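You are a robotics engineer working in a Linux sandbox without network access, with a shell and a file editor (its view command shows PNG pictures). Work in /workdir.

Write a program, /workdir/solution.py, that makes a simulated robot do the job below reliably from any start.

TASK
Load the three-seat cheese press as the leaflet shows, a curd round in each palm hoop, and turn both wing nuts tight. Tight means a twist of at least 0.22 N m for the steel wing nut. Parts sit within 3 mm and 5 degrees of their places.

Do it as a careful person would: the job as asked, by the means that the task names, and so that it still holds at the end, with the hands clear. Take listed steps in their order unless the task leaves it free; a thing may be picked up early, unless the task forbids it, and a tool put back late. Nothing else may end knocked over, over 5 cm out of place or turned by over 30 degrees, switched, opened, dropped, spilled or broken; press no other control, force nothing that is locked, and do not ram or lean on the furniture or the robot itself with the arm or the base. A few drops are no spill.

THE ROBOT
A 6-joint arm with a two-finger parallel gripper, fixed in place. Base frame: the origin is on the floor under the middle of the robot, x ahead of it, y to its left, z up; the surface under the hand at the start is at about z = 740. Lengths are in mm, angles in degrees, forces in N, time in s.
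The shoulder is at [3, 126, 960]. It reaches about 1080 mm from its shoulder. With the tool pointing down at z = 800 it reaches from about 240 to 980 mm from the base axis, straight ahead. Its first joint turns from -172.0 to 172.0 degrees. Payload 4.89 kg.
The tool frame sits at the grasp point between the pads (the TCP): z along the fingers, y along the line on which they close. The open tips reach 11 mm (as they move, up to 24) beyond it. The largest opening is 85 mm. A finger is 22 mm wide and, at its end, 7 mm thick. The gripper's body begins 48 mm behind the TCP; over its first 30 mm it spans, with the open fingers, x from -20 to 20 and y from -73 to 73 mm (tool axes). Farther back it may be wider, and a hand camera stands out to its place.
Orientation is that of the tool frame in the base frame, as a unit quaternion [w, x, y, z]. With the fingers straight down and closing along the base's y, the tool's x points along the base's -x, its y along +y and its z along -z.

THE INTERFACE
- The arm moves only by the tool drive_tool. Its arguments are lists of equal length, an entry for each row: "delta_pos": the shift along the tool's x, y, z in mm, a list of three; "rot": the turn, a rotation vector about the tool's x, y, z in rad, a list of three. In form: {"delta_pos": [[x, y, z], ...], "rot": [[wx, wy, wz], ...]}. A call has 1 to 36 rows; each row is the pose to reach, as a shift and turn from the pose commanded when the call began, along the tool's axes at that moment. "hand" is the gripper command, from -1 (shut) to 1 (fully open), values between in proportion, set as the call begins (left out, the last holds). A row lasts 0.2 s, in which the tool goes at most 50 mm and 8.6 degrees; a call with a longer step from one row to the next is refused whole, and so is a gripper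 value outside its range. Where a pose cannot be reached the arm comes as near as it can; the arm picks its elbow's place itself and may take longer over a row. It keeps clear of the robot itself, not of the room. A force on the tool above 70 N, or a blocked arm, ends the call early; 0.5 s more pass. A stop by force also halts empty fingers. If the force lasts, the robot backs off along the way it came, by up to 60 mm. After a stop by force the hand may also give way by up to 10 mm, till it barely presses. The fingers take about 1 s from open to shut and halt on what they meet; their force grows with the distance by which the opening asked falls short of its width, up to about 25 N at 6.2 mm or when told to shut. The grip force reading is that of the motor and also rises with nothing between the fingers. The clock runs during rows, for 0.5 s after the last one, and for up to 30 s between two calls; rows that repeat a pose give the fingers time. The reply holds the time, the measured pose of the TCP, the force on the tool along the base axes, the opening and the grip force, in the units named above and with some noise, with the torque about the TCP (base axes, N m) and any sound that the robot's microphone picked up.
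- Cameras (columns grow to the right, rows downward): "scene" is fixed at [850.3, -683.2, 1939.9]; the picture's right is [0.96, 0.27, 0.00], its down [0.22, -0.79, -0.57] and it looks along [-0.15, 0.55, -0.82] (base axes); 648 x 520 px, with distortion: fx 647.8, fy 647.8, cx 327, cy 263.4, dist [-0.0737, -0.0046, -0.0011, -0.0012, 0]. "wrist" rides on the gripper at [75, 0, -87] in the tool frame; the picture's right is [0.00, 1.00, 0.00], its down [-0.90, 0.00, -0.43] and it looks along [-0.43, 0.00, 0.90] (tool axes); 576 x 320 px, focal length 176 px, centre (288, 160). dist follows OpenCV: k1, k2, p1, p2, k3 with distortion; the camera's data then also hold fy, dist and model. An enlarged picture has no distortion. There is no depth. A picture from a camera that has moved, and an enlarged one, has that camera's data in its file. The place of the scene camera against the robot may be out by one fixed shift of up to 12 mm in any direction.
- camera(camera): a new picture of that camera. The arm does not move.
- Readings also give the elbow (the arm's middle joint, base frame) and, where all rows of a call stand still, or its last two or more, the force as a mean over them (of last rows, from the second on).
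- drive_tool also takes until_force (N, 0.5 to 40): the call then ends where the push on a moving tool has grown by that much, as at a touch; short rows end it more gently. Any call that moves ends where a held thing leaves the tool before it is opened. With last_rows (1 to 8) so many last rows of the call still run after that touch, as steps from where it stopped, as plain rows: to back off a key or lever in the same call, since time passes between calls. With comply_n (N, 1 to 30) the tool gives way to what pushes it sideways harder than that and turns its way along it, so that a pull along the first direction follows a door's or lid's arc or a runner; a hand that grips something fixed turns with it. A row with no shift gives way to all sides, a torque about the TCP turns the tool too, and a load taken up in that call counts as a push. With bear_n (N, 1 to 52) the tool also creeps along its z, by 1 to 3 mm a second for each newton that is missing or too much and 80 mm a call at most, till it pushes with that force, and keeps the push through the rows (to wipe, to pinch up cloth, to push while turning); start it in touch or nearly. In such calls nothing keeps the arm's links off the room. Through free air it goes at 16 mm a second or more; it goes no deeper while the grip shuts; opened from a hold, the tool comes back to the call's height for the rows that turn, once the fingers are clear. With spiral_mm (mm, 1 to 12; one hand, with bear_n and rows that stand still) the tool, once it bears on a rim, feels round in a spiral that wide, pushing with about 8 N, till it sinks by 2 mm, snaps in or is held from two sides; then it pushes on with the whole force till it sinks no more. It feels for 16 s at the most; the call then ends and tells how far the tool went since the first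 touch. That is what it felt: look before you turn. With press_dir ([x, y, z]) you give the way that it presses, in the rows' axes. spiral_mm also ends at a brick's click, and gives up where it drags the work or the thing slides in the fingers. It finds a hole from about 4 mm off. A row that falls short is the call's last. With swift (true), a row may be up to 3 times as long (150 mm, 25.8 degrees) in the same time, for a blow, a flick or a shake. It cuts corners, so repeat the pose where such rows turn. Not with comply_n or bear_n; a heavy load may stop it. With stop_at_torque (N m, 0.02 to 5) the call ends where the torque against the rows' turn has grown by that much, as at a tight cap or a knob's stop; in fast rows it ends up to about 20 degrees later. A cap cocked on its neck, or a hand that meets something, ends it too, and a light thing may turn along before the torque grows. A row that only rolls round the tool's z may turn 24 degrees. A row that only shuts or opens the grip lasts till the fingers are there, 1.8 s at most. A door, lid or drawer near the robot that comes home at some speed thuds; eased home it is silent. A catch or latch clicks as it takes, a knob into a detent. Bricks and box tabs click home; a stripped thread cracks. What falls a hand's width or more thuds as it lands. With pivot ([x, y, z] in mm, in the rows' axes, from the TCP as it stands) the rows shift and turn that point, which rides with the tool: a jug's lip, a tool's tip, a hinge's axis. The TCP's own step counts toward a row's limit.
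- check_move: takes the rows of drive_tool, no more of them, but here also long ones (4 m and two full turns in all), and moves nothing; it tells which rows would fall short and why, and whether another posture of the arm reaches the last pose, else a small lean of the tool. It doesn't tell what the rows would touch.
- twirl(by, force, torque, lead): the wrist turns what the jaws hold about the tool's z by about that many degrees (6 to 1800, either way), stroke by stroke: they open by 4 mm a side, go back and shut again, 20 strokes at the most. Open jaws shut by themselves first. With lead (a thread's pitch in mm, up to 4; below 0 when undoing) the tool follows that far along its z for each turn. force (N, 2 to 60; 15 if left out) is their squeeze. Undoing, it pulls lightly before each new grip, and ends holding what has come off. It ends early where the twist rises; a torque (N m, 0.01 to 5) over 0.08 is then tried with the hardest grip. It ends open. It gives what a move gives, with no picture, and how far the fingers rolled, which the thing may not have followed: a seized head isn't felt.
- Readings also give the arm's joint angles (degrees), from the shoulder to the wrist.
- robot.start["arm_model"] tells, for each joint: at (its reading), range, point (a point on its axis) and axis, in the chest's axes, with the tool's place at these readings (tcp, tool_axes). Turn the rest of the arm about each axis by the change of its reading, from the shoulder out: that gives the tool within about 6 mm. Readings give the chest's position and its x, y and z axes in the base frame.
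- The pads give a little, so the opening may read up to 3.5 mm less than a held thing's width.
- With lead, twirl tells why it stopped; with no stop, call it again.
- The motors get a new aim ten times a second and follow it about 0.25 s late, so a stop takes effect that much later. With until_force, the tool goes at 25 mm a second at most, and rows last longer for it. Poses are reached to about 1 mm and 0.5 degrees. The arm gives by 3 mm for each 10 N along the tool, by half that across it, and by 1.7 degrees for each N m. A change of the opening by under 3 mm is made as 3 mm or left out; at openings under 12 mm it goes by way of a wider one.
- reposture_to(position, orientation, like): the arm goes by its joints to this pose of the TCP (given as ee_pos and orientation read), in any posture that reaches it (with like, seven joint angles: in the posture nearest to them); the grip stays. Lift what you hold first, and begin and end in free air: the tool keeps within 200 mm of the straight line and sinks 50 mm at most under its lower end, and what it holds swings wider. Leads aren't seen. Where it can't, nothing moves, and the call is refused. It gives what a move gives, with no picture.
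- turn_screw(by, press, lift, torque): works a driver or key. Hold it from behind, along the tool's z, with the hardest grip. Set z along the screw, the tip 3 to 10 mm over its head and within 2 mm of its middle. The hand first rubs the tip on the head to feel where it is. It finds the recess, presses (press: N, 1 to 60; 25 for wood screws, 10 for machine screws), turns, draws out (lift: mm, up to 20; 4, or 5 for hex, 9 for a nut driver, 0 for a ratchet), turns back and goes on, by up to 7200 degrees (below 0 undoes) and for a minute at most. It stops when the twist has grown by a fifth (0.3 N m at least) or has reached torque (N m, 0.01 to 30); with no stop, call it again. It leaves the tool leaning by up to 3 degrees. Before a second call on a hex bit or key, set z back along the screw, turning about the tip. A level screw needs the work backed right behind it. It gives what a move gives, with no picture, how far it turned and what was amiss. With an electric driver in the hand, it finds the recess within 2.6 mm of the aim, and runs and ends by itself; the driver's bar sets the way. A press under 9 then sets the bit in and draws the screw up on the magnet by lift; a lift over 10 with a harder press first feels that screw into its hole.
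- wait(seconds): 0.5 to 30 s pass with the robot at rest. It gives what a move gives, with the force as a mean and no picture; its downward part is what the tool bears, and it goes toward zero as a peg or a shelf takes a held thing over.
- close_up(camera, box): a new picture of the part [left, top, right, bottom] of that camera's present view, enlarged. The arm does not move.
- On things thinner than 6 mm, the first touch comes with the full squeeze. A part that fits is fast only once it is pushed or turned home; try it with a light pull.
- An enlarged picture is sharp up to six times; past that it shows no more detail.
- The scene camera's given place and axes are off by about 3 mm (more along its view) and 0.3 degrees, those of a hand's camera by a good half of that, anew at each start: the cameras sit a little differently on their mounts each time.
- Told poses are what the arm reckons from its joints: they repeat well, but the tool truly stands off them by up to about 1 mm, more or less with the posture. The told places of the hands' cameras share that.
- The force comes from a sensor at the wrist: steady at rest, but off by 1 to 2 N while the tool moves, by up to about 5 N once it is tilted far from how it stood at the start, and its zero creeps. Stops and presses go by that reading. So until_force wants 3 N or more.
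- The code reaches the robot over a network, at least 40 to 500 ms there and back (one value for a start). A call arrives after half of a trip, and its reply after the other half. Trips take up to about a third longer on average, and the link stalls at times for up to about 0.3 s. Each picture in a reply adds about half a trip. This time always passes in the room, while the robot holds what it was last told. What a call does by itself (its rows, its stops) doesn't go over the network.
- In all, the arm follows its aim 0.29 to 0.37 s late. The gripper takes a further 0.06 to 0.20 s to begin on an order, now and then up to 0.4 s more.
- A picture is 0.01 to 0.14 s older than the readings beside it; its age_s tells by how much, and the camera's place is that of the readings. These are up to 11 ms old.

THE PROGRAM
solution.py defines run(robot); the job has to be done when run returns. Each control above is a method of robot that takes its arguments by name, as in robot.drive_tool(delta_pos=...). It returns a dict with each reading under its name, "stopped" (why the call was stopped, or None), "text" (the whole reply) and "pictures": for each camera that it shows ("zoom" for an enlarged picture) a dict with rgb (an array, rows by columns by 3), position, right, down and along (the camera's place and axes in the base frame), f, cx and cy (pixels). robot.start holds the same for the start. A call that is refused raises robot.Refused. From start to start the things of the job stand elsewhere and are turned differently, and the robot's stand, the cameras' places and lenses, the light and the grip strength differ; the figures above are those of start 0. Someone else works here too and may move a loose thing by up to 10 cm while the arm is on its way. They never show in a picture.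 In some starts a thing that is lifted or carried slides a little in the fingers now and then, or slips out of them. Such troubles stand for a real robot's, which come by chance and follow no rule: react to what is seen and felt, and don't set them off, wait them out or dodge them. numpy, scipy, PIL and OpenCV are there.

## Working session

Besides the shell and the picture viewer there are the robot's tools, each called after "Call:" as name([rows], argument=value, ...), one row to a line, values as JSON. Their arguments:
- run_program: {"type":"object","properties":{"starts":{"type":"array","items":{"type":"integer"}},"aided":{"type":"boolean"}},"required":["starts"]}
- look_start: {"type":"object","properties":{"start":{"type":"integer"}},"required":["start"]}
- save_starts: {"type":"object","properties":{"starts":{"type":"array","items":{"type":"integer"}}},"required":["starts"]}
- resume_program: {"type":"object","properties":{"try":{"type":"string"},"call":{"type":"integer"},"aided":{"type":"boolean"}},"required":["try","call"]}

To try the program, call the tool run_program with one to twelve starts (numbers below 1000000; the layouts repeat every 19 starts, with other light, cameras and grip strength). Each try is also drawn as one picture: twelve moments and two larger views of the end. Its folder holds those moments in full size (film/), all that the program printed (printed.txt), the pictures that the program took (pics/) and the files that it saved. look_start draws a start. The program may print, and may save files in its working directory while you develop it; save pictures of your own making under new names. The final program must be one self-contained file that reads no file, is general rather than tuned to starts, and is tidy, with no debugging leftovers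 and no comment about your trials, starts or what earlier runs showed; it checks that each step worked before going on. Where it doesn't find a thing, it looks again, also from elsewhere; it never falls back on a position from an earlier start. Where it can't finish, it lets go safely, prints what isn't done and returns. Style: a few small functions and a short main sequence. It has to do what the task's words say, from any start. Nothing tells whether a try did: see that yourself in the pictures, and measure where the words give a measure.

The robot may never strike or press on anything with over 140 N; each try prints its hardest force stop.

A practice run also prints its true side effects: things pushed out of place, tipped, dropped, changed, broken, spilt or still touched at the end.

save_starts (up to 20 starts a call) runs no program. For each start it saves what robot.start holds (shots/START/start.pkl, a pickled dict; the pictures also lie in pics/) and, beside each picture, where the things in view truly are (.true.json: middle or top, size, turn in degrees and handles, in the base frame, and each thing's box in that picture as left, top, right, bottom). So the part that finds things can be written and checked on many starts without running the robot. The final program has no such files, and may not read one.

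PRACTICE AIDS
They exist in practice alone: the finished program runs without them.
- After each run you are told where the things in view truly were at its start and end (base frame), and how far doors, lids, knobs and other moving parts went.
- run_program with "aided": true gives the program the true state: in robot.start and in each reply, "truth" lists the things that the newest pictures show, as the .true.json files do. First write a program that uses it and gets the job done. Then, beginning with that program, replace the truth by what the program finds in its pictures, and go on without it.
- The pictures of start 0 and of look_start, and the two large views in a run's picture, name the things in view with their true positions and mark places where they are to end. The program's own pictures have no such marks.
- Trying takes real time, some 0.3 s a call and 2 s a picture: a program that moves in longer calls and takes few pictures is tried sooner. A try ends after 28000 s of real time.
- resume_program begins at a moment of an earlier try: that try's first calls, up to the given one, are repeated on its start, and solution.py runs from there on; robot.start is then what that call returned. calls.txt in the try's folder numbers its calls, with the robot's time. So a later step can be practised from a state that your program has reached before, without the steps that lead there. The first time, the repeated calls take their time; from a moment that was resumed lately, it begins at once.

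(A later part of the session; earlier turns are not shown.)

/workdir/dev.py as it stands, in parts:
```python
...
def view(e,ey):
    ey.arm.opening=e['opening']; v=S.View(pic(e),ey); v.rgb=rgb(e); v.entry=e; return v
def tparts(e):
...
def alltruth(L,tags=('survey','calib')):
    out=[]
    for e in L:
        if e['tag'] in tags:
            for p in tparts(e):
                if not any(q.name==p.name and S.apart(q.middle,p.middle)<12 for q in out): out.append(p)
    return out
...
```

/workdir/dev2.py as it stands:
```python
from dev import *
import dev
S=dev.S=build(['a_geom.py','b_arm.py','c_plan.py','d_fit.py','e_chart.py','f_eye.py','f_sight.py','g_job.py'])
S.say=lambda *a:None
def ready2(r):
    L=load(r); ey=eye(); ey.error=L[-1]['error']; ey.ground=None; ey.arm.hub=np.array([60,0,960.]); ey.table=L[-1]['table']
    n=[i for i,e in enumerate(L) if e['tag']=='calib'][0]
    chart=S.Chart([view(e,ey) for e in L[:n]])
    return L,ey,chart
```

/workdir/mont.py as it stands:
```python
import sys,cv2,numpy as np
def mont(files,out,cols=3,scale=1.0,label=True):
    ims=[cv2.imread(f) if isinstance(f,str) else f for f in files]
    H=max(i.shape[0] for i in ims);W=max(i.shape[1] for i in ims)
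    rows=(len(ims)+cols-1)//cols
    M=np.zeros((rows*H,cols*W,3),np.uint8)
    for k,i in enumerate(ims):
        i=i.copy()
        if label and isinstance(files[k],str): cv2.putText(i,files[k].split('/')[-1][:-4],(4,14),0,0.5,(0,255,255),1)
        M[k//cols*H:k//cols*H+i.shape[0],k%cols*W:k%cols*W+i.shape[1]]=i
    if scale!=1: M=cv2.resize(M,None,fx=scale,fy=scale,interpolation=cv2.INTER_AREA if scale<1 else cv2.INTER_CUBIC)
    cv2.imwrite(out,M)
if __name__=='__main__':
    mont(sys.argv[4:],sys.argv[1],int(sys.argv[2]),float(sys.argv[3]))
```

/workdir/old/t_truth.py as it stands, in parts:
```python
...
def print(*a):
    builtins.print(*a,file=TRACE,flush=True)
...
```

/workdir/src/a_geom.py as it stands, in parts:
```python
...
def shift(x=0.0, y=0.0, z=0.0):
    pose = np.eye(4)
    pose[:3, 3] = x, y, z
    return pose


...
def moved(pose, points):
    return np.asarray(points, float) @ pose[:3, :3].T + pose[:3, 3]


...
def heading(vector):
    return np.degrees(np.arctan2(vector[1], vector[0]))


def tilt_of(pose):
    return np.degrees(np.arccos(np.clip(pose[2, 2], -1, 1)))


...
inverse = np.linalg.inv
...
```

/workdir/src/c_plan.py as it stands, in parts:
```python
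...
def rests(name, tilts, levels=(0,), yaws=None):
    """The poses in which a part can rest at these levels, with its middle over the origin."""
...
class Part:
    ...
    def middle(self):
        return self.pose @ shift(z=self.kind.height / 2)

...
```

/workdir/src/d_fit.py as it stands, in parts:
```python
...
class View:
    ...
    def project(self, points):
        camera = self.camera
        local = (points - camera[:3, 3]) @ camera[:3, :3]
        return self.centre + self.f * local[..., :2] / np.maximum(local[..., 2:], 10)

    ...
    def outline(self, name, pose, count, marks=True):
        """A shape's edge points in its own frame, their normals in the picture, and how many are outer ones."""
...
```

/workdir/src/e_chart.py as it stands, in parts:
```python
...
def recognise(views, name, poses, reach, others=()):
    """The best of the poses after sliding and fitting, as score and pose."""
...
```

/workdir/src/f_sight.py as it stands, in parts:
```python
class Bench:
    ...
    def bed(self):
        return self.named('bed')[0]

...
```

```bash
cd /workdir; cat src/g_job.py
```

```text
# ---------------------------------------------------------------- handling

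class Grip(NamedTuple):
    width: float     # in the fingers
    tips: float      # height of the fingertips over the part's base
    floor: float     # least height of their lowest corner
    across: float    # width when the part lies on its side
    spot: float      # where along its axis it is taken then


class Grasp(NamedTuple):
    part: Part
    base: np.ndarray    # the part's pose, with the end that is to be uppermost
    pose: np.ndarray    # the tool's pose
    width: float
    slant: float        # the angle between their axes


GRIPS = {
    'hoop': Grip(59, 22, 2, 59, 32),
    'curd': Grip(50, 18, 13, 50, 25),
    'follower': Grip(26, 18, 16, 51, 17),
    'beam': Grip(32, 4, 2, 20, 10),
    'collar': Grip(26, 2.5, 1.5, 26, 17),
    'nut': Grip(4.5, 15, 15, 46, 19.5),
}


def grasps(part):
    """The ways to take a part. Hoops, curds and collars are alike at both ends."""
    grip, tilt = GRIPS[part.name], tilt_of(part.pose)
    bases = [part.pose if tilt > 5 else shift(*part.pose[:3, 3]) @ spin('z', heading(part.pose[:, 0]))]
    if part.lying and part.name in ('hoop', 'curd', 'collar'):
        bases.append(part.pose @ shift(z=part.kind.height) @ spin('x', 180))
    for base in bases:
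        frame, (width, tips, floor) = base, grip[:3]
        if part.lying:
            spot = moved(base, (0, 0, grip.spot))
            frame = shift(*spot[:2], max(spot[2] - 13, part.bottom + 1.5)) @ spin('z', heading(base[:, 2]))
            if part.kind.slab:
                frame = shift(*spot[:2], spot[2] + 6) @ spin('z', heading(base[:, 0]))
            width, tips, floor = grip.across, 0, 0
        elif not part.kind.oblong:
            frame = base @ spin('z', heading(base[2]))
        for yaw in (0, 180) if part.kind.oblong or 5 < tilt < 175 else range(0, 360, 15):
            for lean in (0, 10, -10, 20, -20, 32, -32, 45, -45):
                edge = 11 * lean / 45
                lift = max(tips, floor + (11 - abs(edge)) * abs(np.sin(np.radians(lean))))
                pose = frame @ shift(z=lift) @ attitude(yaw, lean) @ shift(-edge, 0, -tip(width))
                yield Grasp(part, base, pose, width, tilt_of(inverse(base) @ pose @ DOWN))


class Hand:
    """Picks parts up, stands them upright and puts them down."""

    def __init__(self, bench):
        self.bench, self.arm, self.strength, self.tried = bench, bench.arm, 30.0, []

    def cost(self, way):
        """What speaks against a grasp: its slant, the way there, and having been tried before."""
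        arm = self.arm
        slant = (7 + way.slant / 20 + max(way.slant - 45, 0) / 4) * (way.slant > 3)
        travel = np.linalg.norm(turn_between(arm.pose, way.pose)) / 4 + apart(way.pose, arm.pose) / 300
        repeats = sum(np.abs((pose - way.pose)[:3] * (20, 20, 20, 1)).max() < 5 for pose in self.tried)
        return slant + travel + abs(arm.winding(way.pose)) / 120 + 3 * repeats

    def choose(self, parts):
        """The grasp with the most room for its cost, and the opening to come with."""
        arm, options = self.arm, []
        for part in parts:
            ways = [way for way in grasps(part) if arm.works_at(way.pose)]
            costs = [self.cost(way) for way in ways]
            for play, aside, enough in ((16, 0, 10), (8, 0, 6), (8, 2, 2), (8, -2, 2)) if ways else ():
                shifted = [way._replace(pose=way.pose @ shift(y=aside)) for way in ways]
                rooms = self.bench.room([way.pose for way in shifted], ways[0].width + play, part)
                options += [(min(room, enough) + 3 * min(room, 0) - cost, way, way.width + play)
                            for room, cost, way in zip(rooms, costs, shifted)]
        if not options:
            raise Trouble(f'a {parts[0].name} is out of reach')
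        _, way, opening = max(options, key=lambda option: option[0])
        merit, room = _, self.bench.room([way.pose], opening, way.part)[0]  #dbg
        say('  grasp', way.part.name, np.round(way.pose[:3, 3]), 'merit', round(merit, 1), 'room', round(room), 'slant', round(way.slant), 'roll', round(arm.posture(way.pose)[5]), 'opening', opening)  #dbg
        return way, opening

    def sight(self, name):
        """Goes over a loose part and looks at it, searching for it if it has gone. Returns the part."""
        for _ in range(6):
            way, opening = self.choose([part for part in self.bench.named(name) if not part.loaded])
            was = way.part.middle
            self.bench.hover(was, heading(way.pose[:, 1]) - 90, opening=opening)
            if not self.bench.look(way.part, 24):
                self.bench.search(way.part)
            elif apart(was, way.part.middle) < 15:
                return way.part
        raise Trouble(f'a {name} is not to be found')

    def skim(self, way, opening):
        """Feels for the table, and sets the fingertips so that they just clear it as they close."""
        growth = (tip(opening) - tip(way.width)) * way.pose[2, 2]
        self.arm.lower(raised(way.pose, -growth - 7), way.pose[2, 3] - np.arange(0, 11, 3))
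        say('  skim touched', round(self.arm.pose[2, 3] - way.pose[2, 3] + growth, 1))  #dbg
        self.arm.go(at_height(way.pose, self.arm.pose[2, 3] + growth + 0.3))

    def pinch(self):
        """Closes on a curd just enough to hold it, by less the stronger the gripper is."""
        for squeeze in (45, 58):
            self.arm.grip(54)
            self.arm.grip(48.7 - squeeze / self.strength)
            if self.arm.reply['grip_force'] > 2:
                return

    def take(self, way, opening):
        """Comes down round a part, feeling for anything in the way, and grips it."""
        arm, part = self.arm, way.part
        top = part.top - moved(way.pose, hand_points(opening)[0])[:, 2].min() + way.pose[2, 3]
        over = at_height(way.pose, max(top + 14, way.pose[2, 3] + 45))
        self.bench.travel(over, opening, max(arm.pose[2, 3], top + 14))
        self.tried.append(way.pose)
        if arm.lower(way.pose, [top, way.pose[2, 3]]) and arm.pose[2, 3] > way.pose[2, 3] + 2:
            raise Mishap(f'the fingers met something beside a {part.name}')
        if part.name == 'nut' and part.lying:
            self.skim(way, opening)
        if part.name == 'curd':
            self.pinch()
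        else:
            arm.grip(0)
            self.strength = arm.reply['grip_force']
        if abs(arm.opening - way.width) > 4 or arm.reply['grip_force'] < 0.7:
            raise Mishap(f'the fingers missed a {part.name}')
        hold = inverse(arm.pose) @ way.base
        hold[1, 3] -= Part(part.name, hold).middle[1, 3]
        arm.held = part, hold if way.slant > 3 else shift(*hold[:3, 3]) @ DOWN

    def drag(self, way, opening):
        """Presses on a part that is too cramped to be gripped and draws it aside; tells whether it did."""
        arm, part = self.arm, way.part
        slides = [shift(*way.pose[:2, 1] * aside) for aside in (0, -20, 20)]
        rooms = self.bench.room([slide @ way.pose for slide in slides], opening, part)
        if rooms[0] > -1 or rooms.max() < 3:
            return False
        say('  drag', np.round(rooms))  #dbg
        slide, tips = slides[rooms.argmax()], moved(way.pose, hand_points(0)[0])
        pose = raised(way.pose, part.top - tips[:, 2].min())
        self.bench.travel(raised(pose, 20), 1)
        arm.lower(raised(pose, -5), [pose[2, 3]])
        pressed = raised(arm.pose, -2)
        arm.drive([pressed] * 2 + arm.line(pressed, slide @ pressed, 4))
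        part.pose = slide @ part.pose
        arm.rise()
        return True

    def fetch(self, name):
        """Ends with a part of this kind square in the fingers."""
        for _ in range(4):
            way, opening = self.choose([self.sight(name)])
            if name == 'beam' and self.drag(way, opening):
                continue
            self.take(way, opening)
            if way.slant <= 3:
                return
            self.set_aside()
        raise Mishap(f'a {name} does not stand upright')

    def release(self):
        self.arm.let_go()
        self.arm.grip(min(self.arm.opening + 16, 85))

    def resting(self):
        """The tool's pose that lays the held part over the origin: upright, or at the least tilt that it keeps."""
        part, hold = self.arm.held
        lean = np.degrees(np.arctan2(-hold[0, 2], -hold[2, 2]))
        if abs(lean) > 80:
            lean -= np.sign(lean) * min((tilt for tilt in part.kind.tilts if tilt >= abs(lean) - 45), default=0)
        pose = attitude(0, np.clip(lean, -45, 45))
        if abs(hold[1, 2]) > 0.7:    # the beam on its edge is leant past its balance, so that it settles flat
            pose = spin('x', -46 * np.sign(hold[2, 1])) @ inverse(hold)
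        held, fingers = Part(part.name, pose @ hold), moved(pose, hand_points(self.arm.opening)[0])
        return shift(*-held.middle[:2, 3], -min(held.bottom, fingers[:, 2].min() - 1)) @ pose

    def free_place(self):
        """The tool's pose that lays the held part in the open, where it is easy to take again."""
        arm, bench, (part, hold), rest = self.arm, self.bench, self.arm.held, self.resting()
        again = min(grasps(Part(part.name, rest @ hold)), key=lambda way: way.slant).pose
        spots = box(*(np.arange(-360, 361, 30),) * 2, (0,)) + at_height(arm.pose @ hold, TABLE)[:3, 3]
        gaps = [other.gap(spots) for other in bench.beside(part)] + [bench.chart.read(bench.chart.bare, spots) - 45]
        merits = np.minimum(np.min(gaps, 0), 65) - np.linalg.norm(spots - arm.pose[:3, 3], axis=1) / 15
        options = []
        for k in np.argsort(-merits):
            for yaw in range(0, 360, 30):
                down, retake = (shift(*spots[k]) @ spin('z', yaw) @ pose for pose in (rest, again))
                if arm.works_at(down, 15) and arm.works_at(retake, 25):
                    room = min(*bench.room([down, retake], arm.opening + 16, part),
                               *bench.room([down], arm.opening, part, hold), 15)
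                    options.append((merits[k] + 5 * room - 4 * np.linalg.norm(turn_between(arm.pose, down)), down))
            if len(options) > 150:
                break
        if not options:
            raise Trouble(f'there is no free place for a {part.name}')
        return max(options, key=lambda option: option[0])[1]

    def set_aside(self):
        arm, bench, pose = self.arm, self.bench, self.free_place()
        hold, merit = arm.held[1], 0  #dbg
        say('  aside', np.round((pose @ hold)[:3, 3]), 'tilt', round(tilt_of(pose @ hold)), 'merit', round(merit))  #dbg
        bench.travel(raised(pose, 20))
        arm.lower(raised(pose, -4), [pose[2, 3]])
        self.release()
        arm.go(arm.pose @ shift(z=-20))
        arm.rise()

    def recover(self):
        """Ends with the hand empty and raised."""
        for _ in range(3):
            with suppress(Mishap):
                if self.arm.held:
                    self.set_aside()
                else:
                    self.release()
                    self.arm.rise()
                return
        raise Trouble('the hand does not come free')


# ---------------------------------------------------------------- the job

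class Slot(NamedTuple):
    name: str
    along: float      # place along the bed
    rim: float        # height of the part's base where it enters,
    release: float    # where it is let go,
    rest: float       # and where it ends
    under: str        # what it is put on or in


SLOTS = [*(Slot('hoop', seat, 28, 21, 21, 'seat') for seat in SEATS),
         *(Slot('curd', seat, 65, 49, 21, 'hoop') for seat in SEATS),
         *(Slot('follower', seat, 65, 51, 51, 'hoop') for seat in SEATS),
         Slot('beam', 0, STUD_TOP, 87, 87, 'follower'),
         *(Slot('collar', stud, STUD_TOP, 107, 107, 'stud') for stud in STUDS),
         *(Slot('nut', stud, STUD_TOP, 126.4, 125.5, 'collar') for stud in STUDS)]
CENTRED = 2.5               # how far off a part may sit where no stud guides it
PITCH = 1.25                # of the studs' thread
SEATED = 119.5              # height of a tight nut's base
WOUND = 170.0               # how far the last joint turns either way
SNUG, TIGHT = 0.12, 0.45    # twists; the second is twice what is asked, to allow for the sensor


class Press:
    """Loads the press and tightens it."""

    def __init__(self, bench):
        self.bench, self.arm, self.hand, self.filled = bench, bench.arm, Hand(bench), {}

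    def place(self, slot, height):
        return self.bench.bed.pose @ shift(slot.along, 0, height)

    def goal(self, slot, turn):
        return self.place(slot, slot.release) @ spin('z', turn) @ inverse(self.arm.held[1])

    def go_beside(self, slot):
        """Carries the held part to the side of the bed, next to its slot. Returns the turn it has there."""
        arm, bench, (part, hold) = self.arm, self.bench, self.arm.held
        turns, opening, options = (0, 180), arm.opening, []
        if slot.name == 'nut':
            turns = [WOUND - 22 - arm.winding(self.goal(slot, 0))]
        for turn in turns:
            goal = self.goal(slot, turn)
            for side in (-100, 100):
                gate = shift(*bench.bed.pose[:2, 1] * side, max(slot.rim + 12, 58) - slot.release) @ goal
                if arm.reaches(goal) and arm.reaches(gate):
                    room = min(*bench.room([goal], opening + 16, part), *bench.room([gate], opening, part, hold))
                    cost, route = bench.plan(gate)
                    options.append((cost + 3 * max(10 - room, 0) ** 2 + len(route) / 4, turn, gate))
        if not options:
            raise Trouble('the bed is out of reach')
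        _, turn, gate = min(options, key=lambda option: option[0])
        bench.travel(gate)
        return turn

    def approach(self, slot):
        """Brings the held part next to its slot and looks at both. Returns the turn it is to have."""
        turn = self.go_beside(slot)
        height = next((other.rest for other in SLOTS if other.name == slot.under), 0)
        if not self.bench.shows(Part(slot.under, self.place(slot, height))):
            self.bench.find_bed()
            turn = self.go_beside(slot)
        self.bench.look_in_hand()
        return turn

    def insert(self, slot, turn):
        """Lowers the held part into its slot, feeling for the way in if it stops short."""
        arm, limit = self.arm, max((slot.rim - slot.release) / 3, 2.3)
        for _ in range(3):
            goal = self.goal(slot, turn)
            over = raised(goal, max(slot.rim + 12, 58) - slot.release)
            arm.drive(arm.line(arm.pose, over, 25) + [over])
            arm.lower(raised(goal, -3 * (slot.name != 'curd')), [goal[2, 3], goal[2, 3] + slot.rim - slot.release])
            if arm.pose[2, 3] - goal[2, 3] > limit and slot.name != 'curd':
                arm.drive([arm.pose] * 3, bear_n=6, spiral_mm=4)
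            say('  placed', slot.name, 'high', round(arm.pose[2, 3] - goal[2, 3], 1))  #dbg
            if arm.pose[2, 3] - goal[2, 3] < limit + 5 * (slot.name == 'nut'):
                return
            arm.rise()
            self.bench.look_at_bed(0)
            self.bench.look_in_hand()
        raise Mishap(f'a {slot.name} does not go into its place')

    def put(self, slot):
        """Fetches a part and brings it into its slot; a nut is given its first turn."""
        self.hand.fetch(slot.name)
        self.insert(slot, self.approach(slot))
        if slot.name == 'nut':
            self.arm.roll(self.arm.winding() + WOUND, 15, bear_n=3, stop_at_torque=SNUG)

    def centre(self, slot, part):
        """Shifts a part to the middle of its seat; a curd is pushed there with the wall of its hoop."""
        arm, seat = self.arm, self.place(slot, slot.rest)
        handle = min(self.bench.named(slot.name.replace('curd', 'hoop')), key=lambda other: apart(other.pose, seat))
        self.hand.take(*self.hand.choose([handle]))
        arm.let_go()
        home = shift(*(seat - handle.pose)[:2, 3]) @ arm.pose
        arm.drive([shift(*(seat - part.pose)[:2, 3] * 1.4 / apart(seat, part.pose), 0.7) @ home] * 4 + [home] * 2)
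        handle.pose = seat

    def occupant(self, slot):
        """The part that is newly seen to sit in a slot, or None."""
        bench = self.bench
        for part in bench.named(slot.name):
            if not part.loaded and apart(part.pose, self.place(slot, 0)) < 30:
                local = inverse(bench.bed.pose) @ part.pose
                if not bench.look_at_bed(0):
                    bench.find_bed()
                    bench.hover(self.place(slot, 0), heading(bench.bed.pose[:, 0]))
                seen = bench.seated(slot.name, self.place(slot, slot.rest))
                part.pose = bench.bed.pose @ local if seen is None else seen
                if seen is not None:
                    return part
        return None

    def load(self, slot):
        """Fills a slot, starting afresh after a mishap."""
        part = None
        for _ in range(10):
            try:
                if part:
                    self.centre(slot, part)
                else:
                    self.put(slot)
                self.hand.release()
                self.arm.rise()
            except Mishap as mishap:
                print('Trying again:', mishap)
                say('  MISHAP', mishap)  #dbg
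                self.hand.recover()
            part = self.occupant(slot)
            if part and (slot.rim == STUD_TOP or apart(part.pose, self.place(slot, 0)) < CENTRED):
                part.loaded, self.filled[slot] = True, part
                return
        raise Trouble(f'a {slot.name} is not in its place')

    def seize(self, nut):
        """Takes a nut on its stud by the boss, with the wings between the fingers and the wrist wound back."""
        arm, bench, reach = self.arm, self.bench, shift(z=4 + tip(17)) @ DOWN
        over = raised(nut.pose @ reach, 40)
        bench.travel(over @ spin('z', arm.winding(over) - np.clip(arm.winding(), -WOUND, WOUND)), 34, over[2, 3])
        seen = bench.seated('nut', nut.pose)
        if seen is None:
            raise Mishap('a nut is not seen on its stud')
        nut.pose, aligned = seen, arm.winding(seen @ reach)
        roll = min(WOUND, WOUND + 22 - (WOUND + 22 - aligned) % 180)
        arm.roll(arm.winding() - roll)
        pose = seen @ reach @ spin('z', aligned - roll)
        if arm.lower(pose, [pose[2, 3] + 21, pose[2, 3]]) and arm.pose[2, 3] > pose[2, 3] + 2:
            raise Mishap('the fingers met the top of a nut')
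        arm.grip(0)
        if abs(arm.opening - 17) > 4:
            raise Mishap('the fingers missed a nut')

    def run_down(self, height):
        """Turns the hand as far as the wrist goes, slowly near the seat; tells whether the nut came snug."""
        near = height < SEATED + 1.5
        return self.arm.roll(self.arm.winding() + WOUND, 5 if near else 15, stop_at_torque=SNUG) and near

    def twist(self, _):
        """Turns the hand in small steps, reading the twist at rest; tells whether the nut came tight."""
        arm, zero = self.arm, self.arm.reply['wrist_torque'][2]
        while arm.winding() > 3 - WOUND:
            arm.drive([arm.pose @ spin('z', 2.5)] * 2)
            if arm.reply['wrist_torque'][2] - zero > TIGHT:
                say('  twists', zero, arm.reply['wrist_torque'][2])  #dbg
                return True
        return False

    def stroke(self, slot, turn):
        """Takes a nut, turns it and lets it go. Returns what the turn tells, or False after a mishap."""
        arm, nut = self.arm, self.filled[slot]
        try:
            self.seize(nut)
            start = arm.winding()
            done = turn(nut.pose[2, 3] - TABLE)
            turned = start - arm.winding()
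            nut.pose = at_height(nut.pose, max(nut.pose[2, 3] - PITCH * turned / 360, TABLE + SEATED))
            say('  stroke turned', round(turned), 'done', done, 'height', round(nut.pose[2, 3] - TABLE, 1))  #dbg
            self.hand.release()
            arm.go(raised(arm.pose, 40))
            return done
        except Mishap as mishap:
            print('Trying again:', mishap)
            say('  MISHAP', mishap)  #dbg
            self.hand.recover()
            self.bench.find_bed()
            self.bench.hover(nut.pose, heading(self.bench.bed.pose[:, 0]))
            if self.bench.seated('nut', nut.pose) is None:
                self.filled.pop(slot).loaded = False
                self.load(slot)
            return False

    def tighten(self, slots):
        """Runs the nuts down by turns, so that the beam stays level, then tightens them, the later one first."""
        snug = []
        for _ in range(30):
            slot = max((slot for slot in slots if slot not in snug), key=lambda slot: self.filled[slot].pose[2, 3])
            if self.stroke(slot, self.run_down):
                snug.insert(0, slot)
            if len(snug) == len(slots):
                break
        else:
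            raise Trouble('a nut does not run down its stud')
        for slot in snug:
            if not any(self.stroke(slot, self.twist) for _ in range(5)):
                raise Trouble('a nut does not come tight')


def run(robot):
    np.set_printoptions(suppress=True)  #dbg
    bench = Bench(Arm(robot))
    press = Press(bench)
    try:
        bench.survey()
        for slot in SLOTS:
            press.load(slot)
        press.tighten(SLOTS[-2:])
        bench.arm.rise()
        print('The press is loaded and both nuts are tight.')
    except (Trouble, Mishap) as trouble:
        undone = [slot.name for slot in SLOTS if slot not in press.filled] + ['tightening']
        print(f'Stopped: {trouble}. Not done:', ', '.join(undone))
        with suppress(Trouble):
            press.hand.recover()
    finally:  #dbg
        dump()  #dbg
```

```bash
cd /workdir; cat t36.py; cat t37.py; grep -n 'look\|pic\|DROPPED\|MISHAP\|drag' runs/036_start110/trace.txt | head -60
```

```text
from sim import *
from mont import mont
np.set_printoptions(suppress=True,precision=2,linewidth=170)
L,ey,chart=ready2('runs/035_start100')
bed=S.Part('bed',S.shift(376,-289,740)@S.spin('z',-172))
ims=[]
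for i,mid,yaw in ((78,(362,-191),-173),(79,(337.7,-209.2),-173),(80,(363.2,-204.9),-173),(81,(363.4,-205),-173)):
    v=view(L[i],ey); print([ (t['centre'],t['yaw']) for t in L[i]['truth'] if 'beam' in t['name']])
    poses=[S.shift(*mid)@q for q in S.rests('beam',(0,),(0,),yaw+np.arange(-6,7,2))]
    for sc,p in S.ranked('beam',S.match([v],'beam',poses,24))[:3]: print('   coarse',round(sc,2),p[:3,3],round(S.heading(p[:,0]),1))
    sc,pose=S.recognise([v],'beam',poses,24,[bed]); print(i,round(sc,2),S.Part('beam',pose).middle[:3,3],round(S.tilt_of(pose),1),round(S.heading(pose[:,0]),1))
    print('   along',np.array([S.match([v],'beam',[pose@S.shift(a)],0,1.2)[0][0] for a in range(-30,31,3)]))
    im=rgb(L[i])[:,:,::-1].copy(); pts,n,_=v.outline('beam',pose,200)
    for q in v.project(S.moved(pose,pts)): cv2.circle(im,(int(q[0]),int(q[1])),1,(0,255,0),-1)
    ims.append(im)
mont(ims,'tmp/m.png',2,1.3)
# survey + near-slab look regression, old gap vs signed gap
from dev2 import *
import sys
newgap=S.Part.gap
def oldgap(s,p):
    g=newgap(s,p); return np.maximum(g,0) if s.kind.slab else g
runs=[r for r in sorted(glob.glob('runs/02[59]_*')+glob.glob('runs/03[0235]_*')) if glob.glob(r+'/log.pkl') and any(e['tag']=='calib' for e in load(r))][int(sys.argv[1])::2]
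for r in runs:
    L,ey,chart=ready2(r); P=alltruth(L); slabs=[p for p in P if p.name in('bed','board')]
    for i,e in enumerate(L):
        if not e['tag'].startswith('far ') or e['tag'] in('far beam',): continue
        name=e['tag'][4:]; T=[p for p in tparts(e) if p.name==name]
        if not T: continue
        t=min(T,key=lambda p:S.apart(p.middle,e['pose']))
        if S.apart(t.middle,e['pose'])>40 or min(s.gap(S.at_height(t.middle,740)[:3,3]) for s in slabs)>45: continue
        v=view(e,ey); levels=[0]+[o.top-740 for o in slabs if o.gap(S.at_height(t.middle,740)[:3,3])<24]
        poses=[S.shift(*(t.middle[:2,3]+(2,-3)))@q for q in S.rests(name,t.kind.tilts,levels)]
        out=[]
        for g in (oldgap,newgap):
            S.Part.gap=g; sc,pose=S.recognise([v],name,poses,24,slabs); out.append((round(sc,2),np.round(S.Part(name,pose).middle[:3,3]-t.middle[:3,3],1).tolist(),round(S.tilt_of(pose))))
        print(r[5:],i,name,t.tilt,'same' if out[0]==out[1] else 'DIFF',*(out if out[0]!=out[1] else out[:1]),flush=True)
2:    pic 0 survey
4:    pic 1 survey
6:    pic 2 survey
8:    pic 3 survey
10:    pic 4 survey
12:    pic 5 survey
15:    pic 6 calib
17:    pic 7 calib
19:    pic 8 calib
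21:    pic 9 calib
40:    pic 10 far beam
41:  look beam 0.76 [628.8 364.3 740. ] tilt 0 moved 0.7 ERR [ 0.8  1.3 -0. ] ttilt 0 dyaw 0
52:  DROPPED 3
56:    pic 11 far beam
57:  look beam 0.79 [627.6 336.1 768. ] tilt 0 moved 24.5 ERR [ 17.6 -16.9  28. ] ttilt 0 dyaw 0
61:    pic 12 far beam
62:  look beam 0.75 [611.3 354.5 740. ] tilt 0 moved 24.5 ERR [1.3 1.5 0. ] ttilt 0 dyaw 0
66:    pic 13 far beam
67:  look beam 0.79 [627.9 336.3 768. ] tilt 0 moved 24.6 ERR [ 17.9 -16.7  28. ] ttilt 0 dyaw 0
71:    pic 14 far beam
72:  look beam 0.75 [611.2 354.3 740. ] tilt 0 moved 24.6 ERR [1.2 1.3 0. ] ttilt 0 dyaw 0
76:    pic 15 far beam
77:  look beam 0.79 [627.6 336.2 768. ] tilt 0 moved 24.4 ERR [ 17.6 -16.8  28. ] ttilt 0 dyaw 0
81:    pic 16 far beam
82:  look beam 0.75 [611.2 354.3 740. ] tilt 0 moved 24.5 ERR [1.2 1.3 0. ] ttilt 0 dyaw 0
```

```bash
cd /workdir; cat dev2.py; cat sim.py; cat > t39.py <<'E'
from sim import *
from mont import mont
np.set_printoptions(suppress=True,precision=2,linewidth=170)
L,ey,chart=ready2('runs/036_start110')
P=alltruth(L); bed=[p for p in P if p.name=='bed'][0]
print(bed.pose[:3,3],S.heading(bed.pose[:,0]))
ims=[]
for i in (11,12,13,14):
    v=view(L[i],ey); t=[p for p in tparts(L[i]) if p.name=='beam'][0]
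    print(t.pose[:3,3],S.heading(t.pose[:,0]), (S.inverse(bed.pose)@t.pose)[:3,3], (S.inverse(bed.pose)@L[i]['pose'])[:3,3])
    im=rgb(L[i])[:,:,::-1].copy()
    for lev,col in ((0,(0,255,0)),(28,(0,0,255))):
        poses=[S.shift(*t.middle[:2,3])@q for q in S.rests('beam',(0,),(lev,),S.heading(t.pose[:,0])+np.arange(-6,7,2))]
        sc,pose=S.recognise([v],'beam',poses,24,[bed]); print(i,lev,round(sc,2),(S.inverse(bed.pose)@pose)[:3,3],round(S.tilt_of(pose),1),round(S.heading(pose[:,0]),1))
        pts,n,_=v.outline('beam',pose,200)
        for q in v.project(S.moved(pose,pts)): cv2.circle(im,(int(q[0]),int(q[1])),1,col,-1)
    ims.append(im)
mont(ims[:2],'tmp/m.png',2,1.3)
E
python t39.py
```

```text
from dev import *
import dev
S=dev.S=build(['a_geom.py','b_arm.py','c_plan.py','d_fit.py','e_chart.py','f_eye.py','f_sight.py','g_job.py'])
S.say=lambda *a:None
def ready2(r):
    L=load(r); ey=eye(); ey.error=L[-1]['error']; ey.ground=None; ey.arm.hub=np.array([60,0,960.]); ey.table=L[-1]['table']
    n=[i for i,e in enumerate(L) if e['tag']=='calib'][0]
    chart=S.Chart([view(e,ey) for e in L[:n]])
    return L,ey,chart
from dev2 import *
import sys,copy,collections,builtins
from t27 import layout
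S.trace=lambda *a:None; S.TAG=['']; S.print=lambda *a:None
EV=[]; OLD=False
class FArm(S.Arm):
    def __init__(s): s.hub=np.array([60,0,960.]); s.held=None; s.opening=85; s.reply={'grip_force':30,'wrist_torque':[0,0,0]}; s.want=17
    def drive(s,poses,**o):
        if 'hand' in o: s.opening=(o['hand']+1)*42.5
        bad=[p for p in poses if not s.reaches(p,-6)]
        if bad: EV.append(('short',s.step,np.round(s.posture(bad[0])).tolist()))
        if not (o.keys()-{'hand'}) and len(poses)>7:
            part,hold=s.held or (None,None)
            r=s.bench.room(poses[3:-4],s.opening,part,hold)
            if r.min()<3: EV.append(('route',s.step,round(r.min()),int(r.argmin())+3,len(poses),bool(part)))
        s.pose=poses[-1]; return False
    def lower(s,pose,slow,force=4): s.pose=S.at_height(pose,max(pose[2,3],min(slow))); return False
    def grip(s,op): s.opening=op if op>s.opening else s.want
class FBench(S.Bench):
    def __init__(s,arm,chart,parts): s.arm,s.chart,s.parts=arm,chart,parts; arm.bench=s
    def look(s,part,reach):
        t=S.tilt_of(part.pose); rest=0 if t<40 else min(part.kind.tilts,key=lambda a:abs(a-t))
        if abs(t-rest)>1 and not getattr(part,'fixed',0):
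            part.pose=S.shift(*part.middle[:2,3])@S.rests(part.name,(rest,),yaws=[S.heading(part.pose[:,0] if part.kind.half[0] or not rest else np.cross((0,0,1),part.pose[:3,2]))])[0]
        return True
    def shows(s,p): return True
    def look_in_hand(s): pass
    def look_at_bed(s,r): return True
    def seated(s,n,p): return p
class FHand(S.Hand):
    def skim(s,*a): pass
    def take(s,way,op):
        s.arm.want=way.width; r=s.bench.room([way.pose],op,way.part)[0]
        if r<1: EV.append(('grasp',way.part.name,round(r),round(way.slant),np.round(way.pose[:2,3]).tolist()))
        super().take(way,op); s.arm.want=17
class FPress(S.Press):
    def insert(s,slot,turn):
        r=s.bench.room([s.goal(slot,turn)],s.arm.opening+16,s.arm.held[0])[0]
        if r<1: EV.append(('goal',slot.name,round(r)))
        super().insert(slot,turn)
def flat(p): q=np.vstack([p.points,p.shell]); return np.c_[q[:,:2],np.full(len(q),741)]
def scramble(P,chart,rng):
    edge=lambda p:chart.read(chart.bare,flat(p)).min()
    out=[]
    for p in sorted(P,key=lambda p:-p.kind.half[0]*(p.kind.half[1]>0)-p.kind.half[1]):
        big=p.kind.half[1]>0; need=min(edge(p),60)
        for k in range(3000):
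            G=[o for o in P if (o.name in ('hoop','follower'))==(p.name in ('hoop','follower'))]; src=p if big else P[rng.integers(len(P))] if OLD else G[rng.integers(len(G))]
            xy=src.middle[:2,3]+rng.uniform(-1,1,2)*(70 if p.name=='bed' else 120)
            yaw=rng.uniform(0,360) if not big or p.name=='bed' and rng.random()<.5 else S.heading(p.pose[:,0])+rng.normal()*8
            q=S.Part(p.name,S.shift(*xy)@S.rests(p.name,p.kind.tilts[:1],yaws=[yaw])[0])
            r=np.hypot(xy[0]-60,xy[1])
            if 260<r<1030 and edge(q)>=need and all(min(o.gap(flat(q)).min(),q.gap(flat(o)).min())>15 for o in out): out.append(q); break
        else: return None
    return out
RUN={}
for r in sorted(glob.glob('runs/02[589]_*')+glob.glob('runs/03[02]_*')): RUN[int(r.split('start')[1])%19]=r
def setup(k):
    L,ey,chart=ready2(RUN[k]); P=alltruth(L); chart.mark_bounds(P); return L,chart,P
def trial(L,chart,P,seed):
    rng=np.random.default_rng(seed); Q=scramble(P,chart,rng)
    if Q is None: return None
    arm=FArm(); arm.pose=[e for e in L if e['tag']=='calib'][-1]['pose']; arm.pose=S.shift(*Q[0].pose[:2,3],S.CRUISE)@S.attitude(arm.bearing(Q[0].pose)+120)
    b=FBench(arm,chart,Q); pr=FPress(b); pr.hand=FHand(b); EV.clear(); start=copy.deepcopy(Q)
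    try:
        for slot in S.SLOTS: arm.step=slot.name; pr.load(slot)
        for slot in S.SLOTS[-2:]*2: arm.step='turn'; pr.stroke(slot,pr.run_down)
    except (S.Trouble,S.Mishap) as e: EV.append(('STOP',arm.step,str(e)))
    return start
if __name__=='__main__':
    for k in sorted(RUN)[int(sys.argv[1])::2]:
        L,chart,P=setup(k)
        for seed in range(int(sys.argv[2]),int(sys.argv[3])):
            t=time.time(); ok=trial(L,chart,P,seed*100+k)
            builtins.print(k,seed,'none' if ok is None else EV,flush=True)
[558. 299. 740.] -43.99999999999999
[610. 353. 740.] -43.99999999999999 [-0.11 74.97  0.  ] [  0.55  76.16 205.3 ]
11 0 0.75 [-0.06 76.47  0.  ] 0.0 -44.1
11 28 0.48 [24.23 75.03 28.  ] 0.0 -44.0
[610. 353. 740.] -43.99999999999999 [-0.11 74.97  0.  ] [ 23.58  74.77 204.6 ]
12 0 0.75 [-0.23 76.91  0.  ] 0.0 -44.1
12 28 0.48 [-20.18  77.42  28.  ] 0.0 -45.4
[610. 353. 740.] -43.99999999999999 [-0.11 74.97  0.  ] [ -0.43  76.46 204.4 ]
13 0 0.74 [28.88 76.8   0.  ] 0.0 -44.1
13 28 0.47 [24.37 75.41 28.  ] 0.0 -44.0
[610. 353. 740.] -43.99999999999999 [-0.11 74.97  0.  ] [ 24.37  75.39 205.6 ]
14 0 0.75 [-0.18 76.71  0.  ] 0.0 -44.0
14 28 0.45 [-1.66 75.59 22.48] 8.2 -43.6
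```

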